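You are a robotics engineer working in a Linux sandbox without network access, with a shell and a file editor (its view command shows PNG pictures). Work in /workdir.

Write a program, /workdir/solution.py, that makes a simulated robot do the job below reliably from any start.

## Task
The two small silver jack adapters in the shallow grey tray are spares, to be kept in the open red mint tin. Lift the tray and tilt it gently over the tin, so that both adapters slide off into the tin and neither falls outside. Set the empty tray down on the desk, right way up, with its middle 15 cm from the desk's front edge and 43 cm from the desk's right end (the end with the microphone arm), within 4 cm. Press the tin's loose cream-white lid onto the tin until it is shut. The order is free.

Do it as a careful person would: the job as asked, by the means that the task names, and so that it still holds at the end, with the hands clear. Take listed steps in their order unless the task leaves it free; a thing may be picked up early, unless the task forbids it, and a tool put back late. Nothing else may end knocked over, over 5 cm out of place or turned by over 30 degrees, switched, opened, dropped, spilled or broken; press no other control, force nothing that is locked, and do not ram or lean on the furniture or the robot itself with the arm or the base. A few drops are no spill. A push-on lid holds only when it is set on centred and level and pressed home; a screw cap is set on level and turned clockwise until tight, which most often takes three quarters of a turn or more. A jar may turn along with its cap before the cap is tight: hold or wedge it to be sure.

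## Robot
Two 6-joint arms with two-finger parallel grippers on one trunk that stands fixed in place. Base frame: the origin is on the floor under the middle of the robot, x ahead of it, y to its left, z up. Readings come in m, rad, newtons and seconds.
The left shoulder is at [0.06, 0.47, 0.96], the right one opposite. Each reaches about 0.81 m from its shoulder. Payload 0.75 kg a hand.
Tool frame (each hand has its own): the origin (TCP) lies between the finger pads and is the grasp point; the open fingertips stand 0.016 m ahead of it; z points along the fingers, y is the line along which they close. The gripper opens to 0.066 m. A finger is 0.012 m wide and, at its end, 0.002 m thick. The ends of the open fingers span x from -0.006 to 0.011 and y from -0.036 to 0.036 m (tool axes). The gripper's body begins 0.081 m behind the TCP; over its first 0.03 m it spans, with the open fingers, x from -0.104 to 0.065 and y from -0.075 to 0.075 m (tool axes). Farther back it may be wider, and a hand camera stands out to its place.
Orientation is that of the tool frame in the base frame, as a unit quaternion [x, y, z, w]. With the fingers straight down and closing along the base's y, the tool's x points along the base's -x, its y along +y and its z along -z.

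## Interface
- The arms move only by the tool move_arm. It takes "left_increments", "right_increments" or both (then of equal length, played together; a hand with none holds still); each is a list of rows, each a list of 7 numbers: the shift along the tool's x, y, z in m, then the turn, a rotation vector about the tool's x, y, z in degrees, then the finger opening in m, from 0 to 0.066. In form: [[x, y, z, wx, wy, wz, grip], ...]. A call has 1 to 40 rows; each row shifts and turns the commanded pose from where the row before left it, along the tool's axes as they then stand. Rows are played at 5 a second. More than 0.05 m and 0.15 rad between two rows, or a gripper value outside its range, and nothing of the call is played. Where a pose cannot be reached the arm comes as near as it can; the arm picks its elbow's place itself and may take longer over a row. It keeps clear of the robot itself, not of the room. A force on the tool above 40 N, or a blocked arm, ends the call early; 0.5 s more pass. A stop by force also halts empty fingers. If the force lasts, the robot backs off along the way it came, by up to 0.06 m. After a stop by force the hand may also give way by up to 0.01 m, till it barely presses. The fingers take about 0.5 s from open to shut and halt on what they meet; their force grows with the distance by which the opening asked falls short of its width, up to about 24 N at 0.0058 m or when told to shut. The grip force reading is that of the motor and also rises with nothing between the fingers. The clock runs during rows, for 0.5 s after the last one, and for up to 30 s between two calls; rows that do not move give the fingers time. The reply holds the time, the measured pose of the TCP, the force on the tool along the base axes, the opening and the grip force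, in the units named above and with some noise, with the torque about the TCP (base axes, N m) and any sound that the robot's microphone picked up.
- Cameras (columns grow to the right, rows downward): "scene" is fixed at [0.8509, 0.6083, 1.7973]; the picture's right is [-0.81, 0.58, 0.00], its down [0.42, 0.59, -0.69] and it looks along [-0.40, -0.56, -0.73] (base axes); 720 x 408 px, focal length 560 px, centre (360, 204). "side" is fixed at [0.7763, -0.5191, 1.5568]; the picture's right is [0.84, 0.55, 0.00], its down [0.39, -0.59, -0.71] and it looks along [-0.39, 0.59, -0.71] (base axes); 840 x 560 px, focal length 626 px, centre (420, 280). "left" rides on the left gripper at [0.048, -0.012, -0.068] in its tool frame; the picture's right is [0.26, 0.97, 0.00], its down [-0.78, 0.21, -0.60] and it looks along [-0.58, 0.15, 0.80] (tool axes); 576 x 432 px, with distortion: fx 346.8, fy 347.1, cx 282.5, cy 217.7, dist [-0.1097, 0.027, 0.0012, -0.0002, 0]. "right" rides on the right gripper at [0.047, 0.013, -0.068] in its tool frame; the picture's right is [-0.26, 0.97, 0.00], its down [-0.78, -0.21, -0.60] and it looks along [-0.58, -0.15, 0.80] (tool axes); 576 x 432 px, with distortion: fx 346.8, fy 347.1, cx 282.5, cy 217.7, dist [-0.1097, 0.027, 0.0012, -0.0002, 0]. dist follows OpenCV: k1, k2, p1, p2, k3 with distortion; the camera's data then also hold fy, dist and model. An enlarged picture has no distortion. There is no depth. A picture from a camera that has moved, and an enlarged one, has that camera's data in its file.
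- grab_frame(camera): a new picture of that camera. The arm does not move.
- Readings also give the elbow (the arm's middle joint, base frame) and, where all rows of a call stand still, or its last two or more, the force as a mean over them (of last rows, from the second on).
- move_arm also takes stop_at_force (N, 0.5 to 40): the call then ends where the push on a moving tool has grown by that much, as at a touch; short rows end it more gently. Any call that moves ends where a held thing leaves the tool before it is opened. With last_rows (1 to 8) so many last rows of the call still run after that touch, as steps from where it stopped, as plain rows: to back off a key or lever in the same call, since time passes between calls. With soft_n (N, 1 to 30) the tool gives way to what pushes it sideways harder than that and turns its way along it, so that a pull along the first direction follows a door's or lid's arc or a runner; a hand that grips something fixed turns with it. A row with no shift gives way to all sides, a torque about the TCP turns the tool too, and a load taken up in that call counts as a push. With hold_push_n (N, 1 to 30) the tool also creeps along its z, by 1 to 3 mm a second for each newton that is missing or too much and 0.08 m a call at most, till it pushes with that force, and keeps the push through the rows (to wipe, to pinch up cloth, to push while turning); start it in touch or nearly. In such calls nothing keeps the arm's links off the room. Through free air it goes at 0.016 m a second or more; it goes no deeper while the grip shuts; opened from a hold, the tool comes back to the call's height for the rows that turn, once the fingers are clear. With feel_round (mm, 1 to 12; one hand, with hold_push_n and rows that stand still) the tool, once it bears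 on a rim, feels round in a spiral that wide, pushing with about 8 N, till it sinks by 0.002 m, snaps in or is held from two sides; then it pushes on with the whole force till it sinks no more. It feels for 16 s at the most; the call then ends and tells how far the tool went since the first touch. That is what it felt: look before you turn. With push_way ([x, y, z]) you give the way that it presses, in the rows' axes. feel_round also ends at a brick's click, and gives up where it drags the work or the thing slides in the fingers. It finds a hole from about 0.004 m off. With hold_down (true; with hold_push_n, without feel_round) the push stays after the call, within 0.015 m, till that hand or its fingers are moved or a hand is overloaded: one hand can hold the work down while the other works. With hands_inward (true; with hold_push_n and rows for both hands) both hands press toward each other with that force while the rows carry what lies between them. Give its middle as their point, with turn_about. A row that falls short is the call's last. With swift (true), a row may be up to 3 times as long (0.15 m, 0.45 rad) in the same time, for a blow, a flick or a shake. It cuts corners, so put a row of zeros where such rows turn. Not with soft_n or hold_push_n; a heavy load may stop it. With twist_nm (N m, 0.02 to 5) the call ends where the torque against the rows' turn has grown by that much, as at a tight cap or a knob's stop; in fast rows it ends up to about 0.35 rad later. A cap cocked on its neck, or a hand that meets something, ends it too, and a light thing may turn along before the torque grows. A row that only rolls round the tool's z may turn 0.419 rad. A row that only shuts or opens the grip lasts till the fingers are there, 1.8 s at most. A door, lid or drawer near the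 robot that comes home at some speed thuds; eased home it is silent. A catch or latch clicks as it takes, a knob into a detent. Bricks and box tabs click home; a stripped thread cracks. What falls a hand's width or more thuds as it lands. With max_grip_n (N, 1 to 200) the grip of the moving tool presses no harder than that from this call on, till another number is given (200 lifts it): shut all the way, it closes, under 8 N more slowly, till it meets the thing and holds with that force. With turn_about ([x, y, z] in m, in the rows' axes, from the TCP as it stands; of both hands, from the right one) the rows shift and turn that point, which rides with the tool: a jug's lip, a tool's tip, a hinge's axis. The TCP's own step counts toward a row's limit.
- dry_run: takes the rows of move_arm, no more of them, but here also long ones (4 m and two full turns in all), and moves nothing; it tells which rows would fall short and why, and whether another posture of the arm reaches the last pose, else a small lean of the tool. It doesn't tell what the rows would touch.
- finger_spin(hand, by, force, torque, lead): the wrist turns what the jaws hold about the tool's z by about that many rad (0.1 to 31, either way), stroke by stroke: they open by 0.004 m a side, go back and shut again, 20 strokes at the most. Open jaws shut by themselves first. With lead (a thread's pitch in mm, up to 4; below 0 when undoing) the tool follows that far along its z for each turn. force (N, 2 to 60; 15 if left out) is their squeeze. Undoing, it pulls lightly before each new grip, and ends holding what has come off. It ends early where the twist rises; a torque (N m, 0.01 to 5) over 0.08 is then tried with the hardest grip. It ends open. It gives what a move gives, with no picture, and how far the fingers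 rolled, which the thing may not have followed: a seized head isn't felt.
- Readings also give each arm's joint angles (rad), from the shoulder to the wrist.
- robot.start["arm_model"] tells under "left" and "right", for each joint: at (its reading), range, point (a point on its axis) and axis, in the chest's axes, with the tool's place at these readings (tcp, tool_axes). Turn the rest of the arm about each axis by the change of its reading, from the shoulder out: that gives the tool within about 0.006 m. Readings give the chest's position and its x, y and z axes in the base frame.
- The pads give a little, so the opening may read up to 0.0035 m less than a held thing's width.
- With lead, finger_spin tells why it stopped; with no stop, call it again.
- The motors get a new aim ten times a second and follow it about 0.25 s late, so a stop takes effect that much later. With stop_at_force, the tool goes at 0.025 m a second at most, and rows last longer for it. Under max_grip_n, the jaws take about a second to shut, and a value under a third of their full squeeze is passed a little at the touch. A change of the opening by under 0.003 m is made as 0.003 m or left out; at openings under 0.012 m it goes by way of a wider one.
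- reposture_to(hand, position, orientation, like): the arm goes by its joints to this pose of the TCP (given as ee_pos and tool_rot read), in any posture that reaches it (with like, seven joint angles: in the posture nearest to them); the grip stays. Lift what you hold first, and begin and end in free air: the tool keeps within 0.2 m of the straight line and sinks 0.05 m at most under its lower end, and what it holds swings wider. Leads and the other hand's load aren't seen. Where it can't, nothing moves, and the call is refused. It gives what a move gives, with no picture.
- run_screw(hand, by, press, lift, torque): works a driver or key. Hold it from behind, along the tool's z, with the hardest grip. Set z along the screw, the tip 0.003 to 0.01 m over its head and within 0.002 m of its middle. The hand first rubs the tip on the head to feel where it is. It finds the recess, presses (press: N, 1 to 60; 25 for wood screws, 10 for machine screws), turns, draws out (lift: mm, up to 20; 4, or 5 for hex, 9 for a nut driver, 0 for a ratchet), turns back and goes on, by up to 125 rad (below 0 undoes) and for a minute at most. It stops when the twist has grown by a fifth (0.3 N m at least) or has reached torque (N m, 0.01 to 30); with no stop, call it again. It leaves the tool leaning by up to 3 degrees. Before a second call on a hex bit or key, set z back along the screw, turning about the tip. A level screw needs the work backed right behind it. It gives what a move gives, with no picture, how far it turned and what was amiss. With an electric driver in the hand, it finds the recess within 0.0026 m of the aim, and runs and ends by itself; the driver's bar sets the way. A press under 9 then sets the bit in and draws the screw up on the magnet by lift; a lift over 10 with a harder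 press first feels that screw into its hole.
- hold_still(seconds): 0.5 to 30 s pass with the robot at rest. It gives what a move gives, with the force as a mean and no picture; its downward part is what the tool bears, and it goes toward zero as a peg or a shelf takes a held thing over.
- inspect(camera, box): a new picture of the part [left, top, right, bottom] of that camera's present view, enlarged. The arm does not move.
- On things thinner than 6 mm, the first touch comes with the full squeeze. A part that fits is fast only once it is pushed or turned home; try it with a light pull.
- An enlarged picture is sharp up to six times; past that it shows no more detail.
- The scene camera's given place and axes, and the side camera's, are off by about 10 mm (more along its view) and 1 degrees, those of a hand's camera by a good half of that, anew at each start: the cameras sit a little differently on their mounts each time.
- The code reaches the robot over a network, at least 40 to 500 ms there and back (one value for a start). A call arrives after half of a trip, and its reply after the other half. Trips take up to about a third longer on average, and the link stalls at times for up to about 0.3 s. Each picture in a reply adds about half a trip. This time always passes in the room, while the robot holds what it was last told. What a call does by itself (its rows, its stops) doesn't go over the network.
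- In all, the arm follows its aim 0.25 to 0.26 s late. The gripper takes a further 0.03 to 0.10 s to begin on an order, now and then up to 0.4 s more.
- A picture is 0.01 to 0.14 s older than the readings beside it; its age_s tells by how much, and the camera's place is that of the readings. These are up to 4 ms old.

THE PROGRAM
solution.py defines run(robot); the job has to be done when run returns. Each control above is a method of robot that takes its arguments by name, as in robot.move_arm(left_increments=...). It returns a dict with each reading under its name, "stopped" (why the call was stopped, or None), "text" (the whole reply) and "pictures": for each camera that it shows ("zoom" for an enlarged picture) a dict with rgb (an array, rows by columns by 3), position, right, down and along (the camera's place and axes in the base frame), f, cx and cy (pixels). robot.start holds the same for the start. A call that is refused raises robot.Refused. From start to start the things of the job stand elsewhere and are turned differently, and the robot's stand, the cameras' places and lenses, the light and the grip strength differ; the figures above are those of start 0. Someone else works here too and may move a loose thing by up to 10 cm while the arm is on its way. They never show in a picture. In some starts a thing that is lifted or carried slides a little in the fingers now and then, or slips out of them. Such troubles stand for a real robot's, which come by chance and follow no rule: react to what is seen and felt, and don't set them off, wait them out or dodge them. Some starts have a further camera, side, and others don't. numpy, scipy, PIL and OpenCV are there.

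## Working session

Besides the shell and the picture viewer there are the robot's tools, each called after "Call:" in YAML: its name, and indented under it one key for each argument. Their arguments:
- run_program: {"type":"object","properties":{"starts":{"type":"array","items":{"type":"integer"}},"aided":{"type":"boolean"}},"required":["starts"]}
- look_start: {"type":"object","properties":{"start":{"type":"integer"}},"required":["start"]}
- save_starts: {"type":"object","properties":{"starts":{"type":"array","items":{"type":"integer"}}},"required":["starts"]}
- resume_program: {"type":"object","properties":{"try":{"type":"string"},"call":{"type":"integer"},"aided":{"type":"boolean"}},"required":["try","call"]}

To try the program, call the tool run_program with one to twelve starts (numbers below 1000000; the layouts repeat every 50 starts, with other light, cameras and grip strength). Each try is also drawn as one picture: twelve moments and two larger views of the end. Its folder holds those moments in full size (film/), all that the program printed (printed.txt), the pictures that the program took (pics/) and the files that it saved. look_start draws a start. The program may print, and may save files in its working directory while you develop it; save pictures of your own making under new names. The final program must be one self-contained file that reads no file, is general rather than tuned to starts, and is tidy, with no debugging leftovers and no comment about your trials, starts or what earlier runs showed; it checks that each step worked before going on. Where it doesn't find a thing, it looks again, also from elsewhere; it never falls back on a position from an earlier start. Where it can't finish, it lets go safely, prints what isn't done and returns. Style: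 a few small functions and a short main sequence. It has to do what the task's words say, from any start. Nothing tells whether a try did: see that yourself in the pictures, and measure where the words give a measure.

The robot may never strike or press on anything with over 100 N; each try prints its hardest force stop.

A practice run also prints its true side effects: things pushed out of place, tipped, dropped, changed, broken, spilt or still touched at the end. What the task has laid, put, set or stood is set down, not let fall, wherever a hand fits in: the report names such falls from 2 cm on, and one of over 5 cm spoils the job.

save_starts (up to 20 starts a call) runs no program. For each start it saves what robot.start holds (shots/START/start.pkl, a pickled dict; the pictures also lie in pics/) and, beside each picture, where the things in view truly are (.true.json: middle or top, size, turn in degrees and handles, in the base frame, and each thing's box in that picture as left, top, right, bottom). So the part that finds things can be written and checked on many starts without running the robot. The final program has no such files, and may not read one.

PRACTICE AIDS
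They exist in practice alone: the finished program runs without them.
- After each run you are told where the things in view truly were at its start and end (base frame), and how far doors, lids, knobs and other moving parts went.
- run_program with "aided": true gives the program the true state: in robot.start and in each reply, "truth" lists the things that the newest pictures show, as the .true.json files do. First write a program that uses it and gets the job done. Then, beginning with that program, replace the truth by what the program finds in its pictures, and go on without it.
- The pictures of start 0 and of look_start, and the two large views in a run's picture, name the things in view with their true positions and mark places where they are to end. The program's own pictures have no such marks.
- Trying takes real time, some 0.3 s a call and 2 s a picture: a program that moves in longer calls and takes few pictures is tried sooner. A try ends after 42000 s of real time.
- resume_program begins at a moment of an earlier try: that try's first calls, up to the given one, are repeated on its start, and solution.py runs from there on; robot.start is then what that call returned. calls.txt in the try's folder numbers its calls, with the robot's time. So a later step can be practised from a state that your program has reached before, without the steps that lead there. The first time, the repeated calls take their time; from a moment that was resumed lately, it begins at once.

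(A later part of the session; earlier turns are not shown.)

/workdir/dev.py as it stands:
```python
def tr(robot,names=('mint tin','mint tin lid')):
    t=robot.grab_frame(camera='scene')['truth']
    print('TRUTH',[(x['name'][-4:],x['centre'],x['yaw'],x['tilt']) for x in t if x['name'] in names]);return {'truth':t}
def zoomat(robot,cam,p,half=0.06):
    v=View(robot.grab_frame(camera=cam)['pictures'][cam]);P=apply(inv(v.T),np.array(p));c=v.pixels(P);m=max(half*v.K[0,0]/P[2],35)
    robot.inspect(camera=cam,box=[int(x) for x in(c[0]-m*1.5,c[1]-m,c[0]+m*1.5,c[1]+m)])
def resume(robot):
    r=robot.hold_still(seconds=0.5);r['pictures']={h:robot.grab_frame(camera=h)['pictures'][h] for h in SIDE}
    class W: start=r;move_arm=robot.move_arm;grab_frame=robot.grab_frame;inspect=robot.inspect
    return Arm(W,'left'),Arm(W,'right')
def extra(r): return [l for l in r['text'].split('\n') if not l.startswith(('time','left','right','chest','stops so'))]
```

```bash
cd /workdir; ls; wc -l src/*; cat mk.sh; cat src/a_geometry.py
```

```text
cal.pkl
core.py
dev.py
exp1.py
exp2.py
exp3.py
exp4.py
kin.py
kin0.py
lay.py
lib.py
libdev.py
mk.sh
moves.txt
pick.py
pics
poursim.py
runs
scan.py
sheet.py
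shots
show.py
showlog.py
solution.py
src
src_v1
start0
t1.py
t10.py
t11.py
t12.py
t13.py
t14.py
t15.py
t16.py
t17.py
t18.py
t19.py
t2.py
t20.py
t21.py
t22.py
t23.py
t3.py
t4.py
t5.py
t6.py
t7.py
t8.py
t9.py
tab.py
trace.txt
v
vis.py
   96 src/a_geometry.py
  230 src/b_vision.py
  205 src/c_arm.py
  127 src/d_steps.py
   31 src/dev.py
  274 src/e_job.py
   14 src/exp10.py
   13 src/exp5.py
   10 src/exp6.py
   27 src/exp7.py
   28 src/exp8.py
   16 src/exp9.py
   56 src/log.py
 1127 total
#!/bin/bash
cd /workdir; cat src/[a-z]_*.py > lib.py
if [ -n "$1" ]; then cat lib.py src/dev.py src/$1.py > solution.py; else cp lib.py solution.py; fi
cat lib.py src/dev.py > libdev.py
python3 -c "import solution"
"""Pour two jack adapters from a tray into a tin, set the tray down and shut the tin.

Poses are 4 x 4 matrices in the base frame, lengths are in metres and angles in degrees.
A thing's frame lies in the middle of its underside, with x along its length.
"""
from collections import namedtuple
from contextlib import suppress
from itertools import product

import cv2
import numpy as np
from numpy.linalg import inv, norm
from scipy.ndimage import gaussian_filter1d
from scipy.spatial.transform import Rotation


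class Trouble(Exception):
    """A step did not work."""


# ---------------------------------------------------------------- poses

def frame(rotation=np.eye(3), position=(0, 0, 0)):
    T = np.eye(4)
    T[:3, :3], T[:3, 3] = rotation, position
    return T


def shift(x=0.0, y=0.0, z=0.0):
    return frame(position=(x, y, z))


def turn(axis, degrees):
    i, j = {'x': (1, 2), 'y': (2, 0), 'z': (0, 1)}[axis]
    c, s, T = np.cos(np.radians(degrees)), np.sin(np.radians(degrees)), np.eye(4)
    T[i, i], T[i, j], T[j, i], T[j, j] = c, -s, s, c
    return T


def twist(vector):
    """The pose of a shift and a rotation vector (rad), given as six numbers."""
    return frame(Rotation.from_rotvec(vector[3:]).as_matrix(), vector[:3])


def apply(T, points):
    return np.asarray(points) @ T[:3, :3].T + T[:3, 3]


def rotation_vector(T):
    return Rotation.from_matrix(T[:3, :3]).as_rotvec()


def heading(T):
    return np.degrees(np.arctan2(T[1, 0], T[0, 0]))


def tilt(T):
    return np.degrees(np.arccos(min(T[2, 2], 1)))


def level(T):
    return shift(*T[:3, 3]) @ turn('z', heading(T))


def apart(A, B):
    return norm((A - B)[:2, 3])


def facing(T, like):
    """T or T turned by half a turn, whichever heads more like the other pose."""
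    return T if T[:2, 0] @ like[:2, 0] >= 0 else T @ turn('z', 180)


def hand(x, y, z, yaw=0, lean=0):
    """A tool pose with the fingers down, their tips leaning toward the heading yaw."""
    return shift(x, y, z) @ turn('z', yaw) @ turn('y', 180 - lean)


def pinch(x, y, z, yaw, lean):
    """Like hand, for the point between the pads' ends."""
    return hand(x, y, z, yaw, lean) @ shift(z=-0.012)


def hover(T):
    """The tool pose from which a grasp is begun and to which the hand withdraws."""
    return shift(z=0.035) @ T @ shift(z=-0.02)


def between(A, B, stride):
    """Poses from A (left out) to B, at most a stride apart; a radian counts as 0.22 m."""
    way, swing = (B - A)[:3, 3], rotation_vector(inv(A) @ B)
    count = int(max(norm(way), 0.22 * norm(swing)) / stride) + 1
    return [shift(*way * t) @ A @ twist(np.r_[0, 0, 0, swing * t])
            for t in np.arange(1, count + 1) / count]
```

```bash
cd /workdir; cat src/b_vision.py
```

```text
# ---------------------------------------------------------------- seeing

def redness(r, g, b):
    return (r - 1.6 * g + 0.6 * np.minimum(b, g)) / (r + 25)


def greyness(r, g, b):
    return (np.minimum(r, b) + 1) / (np.maximum(r, b) + 15)


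def whiteness(r, g, b):
    return b / 255


def woodiness(r, g, b):
    return (r - b) / 255


def darkness(r, g, b):
    return -np.log(r + 40)


def ring(length, width, radius, z):
    """The corner points of a level rectangle with rounded corners."""
    angles = np.radians([a + 90 * k for k in range(4) for a in (0, 30, 60, 90)])
    corners = np.repeat([[1, 1], [-1, 1], [-1, -1], [1, -1]], 4, 0)
    middles = corners * [length / 2 - radius, width / 2 - radius]
    return np.c_[middles + radius * np.c_[np.cos(angles), np.sin(angles)], np.full(16, z)]


# A shape stands out by a colour measure along the silhouette of one of its hulls. The tray has
# four, since its long and its short outer walls may each be lit or dark.
Shape = namedtuple('Shape', 'name length width height colour hulls')
TIN = Shape('tin', 0.065, 0.05, 0.07, redness,
            [np.r_[ring(0.065, 0.05, 0.003, 0), ring(0.065, 0.05, 0.003, 0.07)]])
LID = Shape('lid', 0.068, 0.053, 0.012, whiteness, [ring(0.068, 0.053, 0.003, 0.012)])
TRAY = Shape('tray', 0.15, 0.1, 0.014, greyness,
             [np.r_[ring(0.15, 0.1, 0.005, 0.014), ring(length, width, 0.005, 0)]
              for length, width in product((0.15, 0.1), (0.1, 0.05))])
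TILTED_TRAY = TRAY._replace(hulls=TRAY.hulls[:1])
TRAY_WALL, TRAY_FLOOR, TIN_WALL = 0.0025, 0.0035, 0.002


class Picture:
    """A camera's picture with its lens and its pose."""

    def __init__(self, data):
        self.rgb = cv2.GaussianBlur(data['rgb'].astype(np.float32), (0, 0), 0.7)
        axes = np.array([data['right'], data['down'], data['along']]).T
        self.pose = frame(Rotation.from_matrix(axes).as_matrix(), data['position'])
        self.focal = np.array([data['f'], data.get('fy', data['f'])])
        self.centre = np.array([data['cx'], data['cy']]) - 0.5
        self.distortion = data.get('dist', np.zeros(5))

    def colour(self, measure):
        return measure(*cv2.split(self.rgb)).astype(np.float32)

    def project(self, points):
        x, y, z = np.moveaxis(apply(inv(self.pose), points), -1, 0)
        x, y = np.clip([x, y] / np.maximum(z, 1e-6), -1.5, 1.5)
        k1, k2, p1, p2, _ = self.distortion
        r = x * x + y * y
        gain = 1 + k1 * r + k2 * r * r + 2 * (p1 * y + p2 * x)
        return np.stack([x * gain + p2 * r, y * gain + p1 * r], -1) * self.focal + self.centre

    def scale(self, T):
        """Pixels per metre at a pose."""
        return self.focal[0] / max((inv(self.pose) @ T)[2, 3], 0.05)


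def sample(image, pixels):
    """The image's values at a grid of pixels; NaN outside the image."""
    return cv2.remap(image, pixels.astype(np.float32), None, cv2.INTER_LINEAR,
                     borderValue=(np.nan,) * 3)


def overhead(picture, measure, plane, xs, ys):
    """A colour measure as seen from above on a plane, with a row for each x."""
    grid = np.stack([*np.meshgrid(xs, ys, indexing='ij'), np.zeros((len(xs), len(ys)))], -1)
    return sample(picture.colour(measure), picture.project(apply(plane, grid)))


def silhouette(picture, hull, T):
    """The edges that bound a hull in the picture, as pairs of points in its own frame."""
    pixels = picture.project(apply(T, hull)).astype(np.float32)
    order = cv2.convexHull(pixels, returnPoints=False).ravel()
    return list(zip(hull[order], hull[np.roll(order, -1)]))


def tray_edges(picture, T):
    """Where the tray's bright rim and its foot may stand out."""
    foot, outer, inner = (silhouette(picture, hull, T) for hull in (
        TRAY.hulls[0], ring(0.15, 0.1, 0.005, 0.014), ring(0.145, 0.095, 0.003, 0.014)))
    return [(a, b) for a, b in foot if a[2] + b[2] == 0] + outer + [(b, a) for a, b in inner]


def trace(picture, edges, T, spacing):
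    """Points along the edges and the outward normal of each in the picture."""
    points, ways = [], []
    for a, b in edges:
        count = round(norm(b - a) / spacing)
        points += [a + (b - a) * (k + 0.5) / count for k in range(count)]
        ways += [b - a] * count
    points, ways = np.array(points), np.array(ways)
    way = picture.project(apply(T, points + 0.01 * ways)) - picture.project(apply(T, points))
    return points, way[:, ::-1] * [1, -1] / (norm(way, axis=1, keepdims=True) + 1e-9)


def search(picture, image, edges, T, span, spacing):
    """For several depths: the best contrast across the edges within the span, and its pose."""
    steps = np.linspace(-span, span, 17)
    points, normals = trace(picture, edges, T, spacing)
    normals = normals * max(0.1 * span * picture.scale(T), 2)
    for depth in np.linspace(-1.2 * span, 1.2 * span, 7):
        shifts = np.array(list(product(steps, steps, [depth]))) @ picture.pose[:3, :3].T
        pixels = picture.project(apply(T, points) + shifts[:, None])
        contrast = sample(image, pixels - normals) - sample(image, pixels + normals)
        scores = np.clip(np.nan_to_num(contrast), -0.2, 0.2).mean(1)
        yield scores.max(), shift(*shifts[scores.argmax()]) @ T


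def nearest_edges(image, pixels, normals, reach):
    """Where the image falls most steeply along each normal, and how far to trust that."""
    steps = np.arange(-reach - 3, reach + 3.1, 0.5)
    profiles = sample(image, pixels[:, None] + steps[:, None] * normals[:, None])
    slopes = np.nan_to_num(-2 * gaussian_filter1d(profiles, 1.5, order=1, mode='nearest'))
    k = 6 + np.argmax(slopes[:, 6:-6] * (1 - 0.4 * (steps[6:-6] / reach) ** 2), 1)
    a, b, c = (slopes[np.arange(len(k)), k + i] for i in (-1, 0, 1))
    offsets = steps[k] + np.clip(0.25 * (a - c) / np.minimum(a - 2 * b + c, -1e-9), -0.5, 0.5)
    return pixels + offsets[:, None] * normals, (b > 0.015) * np.clip(b / 0.05, 0, 1)


def refine(picture, image, edges_at, T, spacing, leeway, reaches=(12, 8, 5, 3, 3)):
    """Fit a pose to the image's edges. Returns it and the share of edge points that agree."""
    prior, x = np.diag(np.array(leeway) ** -2.0), np.zeros(6)
    for reach in reaches:
        points, normals = trace(picture, edges_at(T @ twist(x)), T @ twist(x), spacing)
        pixels = picture.project(apply(T @ twist(x), points))
        found, trust = nearest_edges(image, pixels, normals, reach)

        def misfit(x):
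            return ((picture.project(apply(T @ twist(x), points)) - found) * normals).sum(1)

        for _ in range(4):
            r = misfit(x)
            J = np.array([(misfit(x + 1e-5 * e) - r) / 1e-5 for e in np.eye(6)])
            weighted = J * trust / (1 + (4 * r / reach) ** 2) ** 2 / (reach / 2) ** 2
            x = x - np.linalg.solve(weighted @ J.T + prior, weighted @ r + prior @ x)
    return T @ twist(x), np.mean(trust / (1 + (misfit(x) / 1.5) ** 4))


def fit(picture, shape, guess, span=0.02, turns=(0,), sway=0.08):
    """The pose of a shape near a guess, and the share of its outline that is seen there."""
    image, spacing = picture.colour(shape.colour), shape.length / 12
    leeway, fits = (0.03, 0.03, 0.03, sway, sway, sway), []
    for hull in shape.hulls:
        starts = [start for T in (guess @ turn('z', angle) for angle in turns)
                  for start in search(picture, image, silhouette(picture, hull, T), T, span, spacing)]
        fits += [refine(picture, image, lambda T: silhouette(picture, hull, T), T, spacing / 4, leeway)
                 for _, T in sorted(starts, key=lambda start: -start[0])[:6]]
    if shape is TRAY:
        image = picture.colour(whiteness)
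        fits = [refine(picture, image, lambda T: tray_edges(picture, T), T, spacing / 4, leeway, (5, 3, 3))
                for T, _ in fits]
    return max(fits, key=lambda result: result[1])


def spot(picture, shape, near, radius):
    """The likeliest pose of a shape that stands in the plane of near, within a radius of it."""
    cell, hull = 0.003, shape.hulls[0]
    steps, height = np.arange(-radius - 0.1, radius + 0.1, cell), hull[:, 2].mean()
    plane = shift(*near[:3, 3]) @ shift(z=height)
    image = overhead(picture, shape.colour, plane, steps, steps)
    unseen = np.isnan(image) | (np.hypot(steps[:, None], steps) > radius)
    image = np.nan_to_num(image, nan=np.nanmedian(np.r_[image.ravel(), 0]))
    ray, grid, best = (plane - picture.pose)[:3, 3], np.mgrid[-40:41, -40:41], (-np.inf, near)
    for angle in range(0, 180, 10):
        corners = apply(turn('z', angle), hull) - np.outer(hull[:, 2] - height, ray / ray[2])
        outline = cv2.convexHull(np.int32(corners[:, 1::-1] / cell + 40.5))
        inside = cv2.fillConvexPoly(np.zeros((81, 81)), outline, 1)
        rim = cv2.dilate(inside, np.ones((9, 9))) - inside
        x, y = np.tensordot(turn('z', -angle)[:2, :2] / [[shape.length], [shape.width]], grid, 1)
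        masks = [inside] + [rim * (a > np.abs(b)) for a, b in ((x, y), (-x, y), (y, x), (-y, x))]
        middle, *sides = (cv2.filter2D(image, -1, mask / mask.sum()) for mask in masks)
        score = np.where(unseen, -np.inf, 2 * middle - np.mean(sides, 0) - np.max(sides, 0))
        i, j = np.unravel_index(score.argmax(), score.shape)
        if score[i, j] > best[0]:
            best = score[i, j], shift(*near[:3, 3]) @ shift(steps[i], steps[j]) @ turn('z', angle)
    return facing(best[1], near)


def desk_corner(picture, tray):
    """The desk's front right corner, x pointing away, seen in the plane that the tray lies on."""
    plane = tray @ turn('z', -heading(tray))
    xs, ys = np.arange(-0.35, 0.3, 0.002), np.arange(-0.75, 0.1, 0.002)
    views = {angle: overhead(picture, lambda r, g, b: g, plane @ turn('z', angle), xs, ys)
             for angle in np.arange(-9, 9.1, 0.5)}
    wood = overhead(picture, woodiness, plane, xs, ys) > 0.2
    fronts, ends = [], []
    for angle, view in views.items():
        rise = np.nan_to_num((view[4:] - view[:-4]) * wood[4:])[:, ys > -0.35].mean(1)
        fronts.append((rise.max(), angle, xs[2 + rise.argmax()]))
    front_rise, front_angle, x = max(fronts)
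    for angle, view in views.items():
        rise = np.nan_to_num(view[:, 6:] - view[:, :-6])[np.abs(xs - x - 0.15) < 0.08].mean(0)
        rise *= (ys[3:-3] < -0.2) * (abs(angle - front_angle) <= 2)
        ends.append((rise.max(), ys[3 + rise.argmax()]))
    end_rise, y = max(ends)
    if min(front_rise, end_rise) < 20:
        raise Trouble('the edges of the desk are not seen')
    return plane @ turn('z', front_angle) @ shift(x, y)


def adapter_marks(picture, tray):
    """Where along the tray's length its floor shows the fine lines of shiny things, if at all."""
    xs, ys = np.arange(-0.06, 0.06, 0.001), np.arange(-0.036, 0.036, 0.001)
    image = np.nan_to_num(overhead(picture, darkness, tray @ shift(z=0.008), xs, ys))
    lines = cv2.morphologyEx(image, cv2.MORPH_TOPHAT, np.ones((7, 7)))
    marks = xs[np.nonzero(lines > 0.2)[0]]
    return list(marks) if len(marks) > 30 else []


def finger_edges(opening):
    """The edges of both fingers' ends that a hand's camera sees, in the tool frame."""
    corners = np.array([[10.7, 9.3, -1.1], [6.2, 1.9, 18.9], [6.2, -0.1, 18.9],
                        [-3.4, -0.1, 18.9], [-10.8, 1.9, -1.1]]) / 1000 + [0, opening / 2, 0]
    edges = [(corners[i + 1], corners[i]) for i in (0, 2, 3)]
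    return edges + [(b * [1, -1, 1], a * [1, -1, 1]) for a, b in edges]
```

```bash
cd /workdir; cat src/c_arm.py
```

```text
# ---------------------------------------------------------------- moving

OPEN = 0.066
LIFT = shift(z=0.025)
SIGN = {'left': -1, 'right': 1}
# How far at least each joint's command leads it while its angle falls, and while it rises.
FRICTION = np.array([[-0.05, -1.7, -0.3, 0, -0.1, 0], [0.1, 0.5, 0.3, 0, 0.1, 0]])


def shoulder(side):
    return np.array([0.06, -0.47 * SIGN[side], 0.96])


def tool_pose(side, q):
    return (shift(*shoulder(side)) @ turn('z', q[0]) @ turn('y', q[1]) @ shift(0.0596, 0, 0.3)
            @ turn('y', q[2]) @ shift(z=0.3) @ turn('z', q[3]) @ turn('y', q[4])
            @ turn('z', q[5]) @ shift(z=0.2))


def joint_angles(side, T):
    """The joint angles of a tool pose, with the elbow up and the wrist bent down."""
    wrist = apply(T, (0, 0, -0.2)) - shoulder(side)
    upper, offset = np.hypot(0.0596, 0.3), np.arctan2(0.0596, 0.3)
    bend = np.arccos(np.clip((wrist @ wrist - upper ** 2 - 0.09) / (0.6 * upper), -1, 1))
    lift = (np.arctan2(norm(wrist[:2]), wrist[2]) - offset
            - np.arctan2(0.3 * np.sin(bend), upper + 0.3 * np.cos(bend)))
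    arm = np.degrees([np.arctan2(wrist[1], wrist[0]), lift, bend + offset])
    M = (turn('z', arm[0]) @ turn('y', arm[1] + arm[2])).T @ T
    return np.r_[arm, np.degrees([np.arctan2(M[1, 2], M[0, 2]), np.arccos(np.clip(M[2, 2], -1, 1)),
                                  np.arctan2(M[2, 1], -M[2, 0])])]


def stretch(side, *poses):
    """By how many degrees the elbow is too straight for ease on a way; inf if out of range."""
    way = [poses[0]] + [T for A, B in zip(poses, poses[1:]) for T in between(A, B, 0.04)]
    q = np.array([joint_angles(side, T) for T in way])
    inside = (q > [-160, -95, 37, -160, 14, -160]) & (q < [160, 66, 170, 160, 120, 160])
    if inside.all() and np.all(np.abs(np.diff(q, axis=0)) < 60):
        return max(62 - q[:, 2].min(), 0)
    return np.inf


class Arm:
    """One arm with its gripper and its camera."""

    def __init__(self, robot, side):
        self.robot, self.side, self.reading = robot, side, robot.start
        self.command, self.opening, self.trail = self.pose, OPEN, []
        self.lens = Picture(robot.start['pictures'][side])
        self.mount = self.given_mount = inv(self.pose) @ self.lens.pose

    @property
    def pose(self):
        return frame(Rotation.from_quat(self.reading[self.side + '_tool_rot']).as_matrix(),
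                     self.reading[self.side + '_ee_pos'])

    @property
    def width(self):
        return self.reading[self.side + '_width']

    @property
    def joints(self):
        return joint_angles(self.side, self.pose)

    @property
    def lag(self):
        return joint_angles(self.side, self.command) - self.joints

    def move(self, *poses, speed=0.12, rest=1):
        """Command the tool through the poses in straight lines, then rest for some rows."""
        rows = []
        if self.trail:
            self.trail += poses
        for goal in poses:
            for T in between(self.command, goal, speed / 5):
                step, self.command = inv(self.command) @ T, T
                rows.append([*step[:3, 3], *np.degrees(rotation_vector(step)), self.opening])
        rows = np.array(rows + [[0] * 6 + [self.opening]] * rest).tolist()
        for k in range(0, len(rows), 40):
            self.reading = self.robot.move_arm(**{self.side + '_increments': rows[k:k + 40]})
            if self.reading['stopped']:
                self.command = self.pose
                raise Trouble(f'the {self.side} arm stopped: {self.reading["stopped"]}')

    def nudge(self, goal, speed=0.06):
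        """Move to a goal nearby, commanding beyond it what the joints lose to sag and friction."""
        aim, lag = joint_angles(self.side, goal), self.lag
        lag = np.where(aim < self.joints - 0.12, np.minimum(lag, FRICTION[0]), lag)
        lag = np.where(aim > self.joints + 0.12, np.maximum(lag, FRICTION[1]), lag)
        self.move(tool_pose(self.side, aim + lag), speed=speed, rest=0)

    def settle(self, goal, within=0.0015, height=0.003):
        """Nudge the tool until it is read at the goal."""
        for _ in range(6):
            if (apart(goal, self.pose) < within and abs((goal - self.pose)[2, 3]) < height
                    and norm(rotation_vector(inv(self.pose) @ goal)) < 0.02):
                break
            self.nudge(goal)

    def sink(self, line, step):
        """Nudge the tool a step down the vertical through a pose. Returns how far it went."""
        height = self.pose[2, 3]
        self.nudge(shift(z=height - step - line[2, 3]) @ line)
        return height - self.pose[2, 3]

    def touch_down(self, goal):
        """Come down on a goal whose height is roughly known, until the tool rests lightly."""
        self.settle(shift(z=0.014) @ goal, height=0.005)
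        commands, sunk = [], []
        while self.pose[2, 3] > goal[2, 3] - 0.03 and len(sunk) < 20:
            commands.append(self.command)
            sunk.append(self.sink(goal, 0.004))
            if len(sunk) > 1 and sum(sunk[-2:]) < 0.003 and self.lag[1] > 1.15:
                return self.move(commands[-2], rest=0)
        raise Trouble(f'the {self.side} hand feels nothing to rest on')

    def press(self, force):
        """Push straight down on what the tool rests on, until the force reads so high."""
        command, pose = self.command, self.pose
        with suppress(Trouble):  # a stop by force is a full press too
            for _ in range(10):
                if self.reading[self.side + '_contact_force'][2] < force:
                    self.sink(pose, 0.008)
            self.move(rest=2)
            self.move(command, speed=0.06, rest=0)

    def set_fingers(self, opening):
        self.opening = opening
        self.move(rest=4)

    def grip(self, width):
        """Shut the fingers on a thing of a known width."""
        self.set_fingers(0)
        if abs(self.width - width) > 0.001 + 0.12 * width:
            raise Trouble(f'the {self.side} hand has missed its grasp')
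        self.trail = [self.pose]

    def lift(self, height=0.025):
        self.settle(shift(z=height) @ self.pose, within=0.005, height=0.005)
        self.move()

    def put(self, goal):
        """Set down what the hand holds and withdraw. Returns the pose in which it let go."""
        self.touch_down(goal)
        rest, self.trail = self.pose, []
        self.set_fingers(min(self.width + 0.025, OPEN))
        self.settle(shift(z=0.03) @ rest, within=0.004, height=0.008)
        self.move(hover(rest))
        return rest

    def let_go(self):
        """Take what the hand holds back the way it came and set it down; lift an empty hand."""
        trail, self.trail = self.trail, []
        if trail and self.width > 0.001:
            self.move(*trail[:0:-1], speed=0.08)
            self.put(trail[0])
        elif self.pose[2, 3] < 0.95:
            self.set_fingers(min(self.width + 0.025, OPEN))
            self.move(hover(self.pose), speed=0.06)

    def look(self, shape=None, at=None, margin=0.02):
        """A picture from the hand's camera: all of its view, or enlarged on a shape at a pose."""
        if shape is None:
            data = self.robot.grab_frame(camera=self.side)['pictures'][self.side]
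        else:
            self.lens.pose = self.pose @ self.mount
            pixels, size = self.lens.project(apply(at, shape.hulls[0])), self.lens.rgb.shape[1::-1]
            half = (np.ptp(pixels, axis=0) / 2 + margin * self.lens.scale(at)) / size
            half = np.multiply(size, np.clip(half.max(), 0.09, 0.5))
            middle = np.clip((pixels.min(0) + pixels.max(0)) / 2, half, size - half)
            box = [int(x) for x in (*(middle - half), *(middle + half))]
            data = self.robot.inspect(camera=self.side, box=box)['pictures']['zoom']
        picture = Picture(data)
        picture.pose = picture.pose @ inv(self.given_mount) @ self.mount
        return picture

    def calibrate(self, poses):
        """Find how the camera truly sits on the hand, from the open fingers in its picture."""
        self.opening = OPEN
        for pose in poses:
            self.move(pose, rest=2)
            picture, edges = self.look(), finger_edges(self.width)
            image = picture.colour(darkness)
            _, tool = max(search(picture, image, edges, self.pose, 0.014, 0.002), key=lambda s: s[0])
            tool, seen = refine(picture, image, lambda T: edges, tool, 0.001,
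                                (0.005, 0.005, 0.008, 0.006, 0.006, 0.008))
            if seen > 0.7:
                self.mount = inv(tool) @ picture.pose
                return
        raise Trouble(f'the {self.side} camera does not make out its fingers')

    def viewpoint(self, T):
        """The pose from which the camera sees a thing from close by, clear of the fingers."""
        x, y, _ = T[:3, 3] - shoulder(self.side)
        tool = hand(0, 0, 0, np.degrees(np.arctan2(y, x)), np.interp(np.hypot(x, y), (0.66, 0.78), (20, 35)))
        return shift(*(T[:3, 3] - apply(tool @ self.mount, (0, -0.035, 0.24)))) @ tool

    def aimed(self, eye, target):
        """The pose that puts the camera at eye, with the target in the middle of its picture."""
        x, y, z = np.subtract(target, eye)
        camera = (shift(*eye) @ turn('z', np.degrees(np.arctan2(y, x)))
                  @ turn('y', np.degrees(np.arctan2(np.hypot(x, y), z))) @ turn('z', 90))
        return camera @ inv(self.mount)
```

```bash
cd /workdir; cat src/d_steps.py
```

```text
# ---------------------------------------------------------------- handling things

DESK = 0.8  # the height of its top
PARK = {'left': hand(0.24, 0.3, 1.02, -40, 10), 'right': hand(0.22, -0.28, 0.97, 40, 15)}
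HAND_BODY = np.array([*product((-0.04, 0.04), (-0.075, 0.075), (-0.081, -0.11)),
                      *product((-0.104, 0.07), (-0.04, 0.04), (-0.07, -0.13))])
# A way to move a thing: the arm, its pose in the thing's frame, the width between its fingers,
# the poses that the thing is to pass, and a cost for ranking.
Plan = namedtuple('Plan', 'side grasp width way cost', defaults=[0])


def sight(arm, shape, guess, least, span=0.02, **options):
    """A thing's pose from an enlarged picture of the place where it should be."""
    T, seen = fit(arm.look(shape, guess, span + 0.01), shape, guess, span, **options)
    if seen < least:
        raise Trouble(f'the {shape.name} is not seen where it should be')
    return T


def find(arm, shape, near, radius):
    """A thing's pose, if it stands upright within a radius of near and in the camera's view."""
    turns = range(0, 180, 10) if shape is TIN else (-5, 0, 5)
    T = sight(arm, shape, spot(arm.look(), shape, near, radius), 0.55, 0.025, turns=turns)
    if tilt(T) > 15 or abs((T - near)[2, 3]) > 0.05:
        raise Trouble(f'the {shape.name} does not stand as it should')
    return facing(T, near)


class Handler:
    """The two arms, and where the things on the desk were last seen."""

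    def __init__(self, robot):
        self.arms = {side: Arm(robot, side) for side in SIGN}
        self.at, self.front = {}, None

    def note(self, shape, T, like):
        """Keep a seen pose, set level at the height of another."""
        self.at[shape.name] = shift(z=(like - T)[2, 3]) @ level(T)

    def park(self, arm):
        if not np.allclose(arm.command, PARK[arm.side]):
            arm.opening = OPEN
            if arm.command[2, 3] < 0.92:
                arm.move(arm.viewpoint(shift(*arm.command[:2, 3], DESK + 0.02)), rest=0)
            arm.move(PARK[arm.side])

    def use(self, side):
        """An arm, once the other one is out of its way."""
        self.park(self.arms['left' if side == 'right' else 'right'])
        return self.arms[side]

    def search(self, arm, shape, near, radius):
        """Look for a thing from above the robot's table, from several places if need be."""
        x, y, z = near[:3, 3]
        for aside in (0, -0.1, 0.08):
            arm.move(arm.aimed((0.12, y + aside * SIGN[arm.side], 1.15), (x, y, z)), rest=2)
            with suppress(Trouble):
                return self.note(shape, find(arm, shape, near, radius), near)
        raise Trouble(f'the {shape.name} is not found')

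    def examine(self, arm, shape):
        """A thing's pose as an arm sees it from close by; it is searched for if it is gone."""
        arm.opening = OPEN
        for _ in range(3):
            near = self.at[shape.name]
            arm.move(arm.viewpoint(near @ shift(z=shape.height / 2)), rest=2)
            try:
                T = find(arm, shape, near, 0.14)
            except Trouble:
                self.search(arm, shape, near, 0.25)
                continue
            self.note(shape, T, near)
            if apart(T, near) < 0.05:
                return T
        raise Trouble(f'the {shape.name} is not seen from close by')

    def strain(self, side, *poses):
        """Like stretch, and inf too if the hand would meet the desk, its shelf or the gear around."""
        x, y, z = np.vstack([apply(inv(self.front) @ T, HAND_BODY) for T in poses]).T
        floor = np.select([x > 0.378, y > 0.43, x > 0.28], [0.18, 0.1, 0.06], 0.03)
        return stretch(side, *poses) + 1000 * max(x.max() - 0.355, 0) if np.all(z > floor) else np.inf

    def choose(self, shape, plans):
        """The easiest of the plans, or None if none can be carried out."""
        T, best, least = self.at[shape.name], None, np.inf
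        for plan in sorted(plans, key=lambda plan: plan.cost):
            if plan.cost < least:
                poses = [P @ plan.grasp for P in (T, LIFT @ T, *plan.way)]
                view = self.arms[plan.side].viewpoint(T)
                cost = plan.cost + 2 * self.strain(plan.side, view, hover(poses[0]), *poses)
                if cost < least:
                    best, least = plan, cost
        return best

    def take(self, shape, plans):
        """Grasp a thing by the easiest plan. Returns that and the pose it was seen in."""
        side, plan = None, self.choose(shape, plans())
        for _ in range(2):
            if plan and plan.side != side:
                side, T = plan.side, self.examine(self.use(plan.side), shape)
                plan = self.choose(shape, plans())
        if not plan or plan.side != side:
            raise Trouble(f'the {shape.name} is out of reach')
        arm = self.arms[side]
        arm.opening = min(plan.width + 0.028, OPEN)
        arm.move(hover(T @ plan.grasp), rest=2)
        T = sight(arm, shape, T, 0.2, 0.015, sway=0.02)
        if (self.at[shape.name] @ plan.grasp)[2, 3] < DESK + 0.04:
            arm.touch_down(T @ plan.grasp)
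        else:
            arm.settle(shift(z=0.03) @ T @ plan.grasp, height=0.006)
            arm.settle(T @ plan.grasp)
        arm.grip(plan.width)
        return plan, T

    def carry(self, shape, plans, height=0.025):
        """Move a thing low over the desk. Returns the arm that did it and where the thing stood."""
        plan, T = self.take(shape, plans)
        arm, start, goal = self.arms[plan.side], self.at[shape.name], plan.way[-1]
        T = shift(*(goal - T)[:2, 3]) @ T @ turn('z', heading(goal) - heading(start))
        arm.lift(height)
        arm.nudge(shift(z=height) @ T @ plan.grasp, speed=0.08)
        arm.put(T @ plan.grasp)
        self.at[shape.name] = goal
        return arm, start
```

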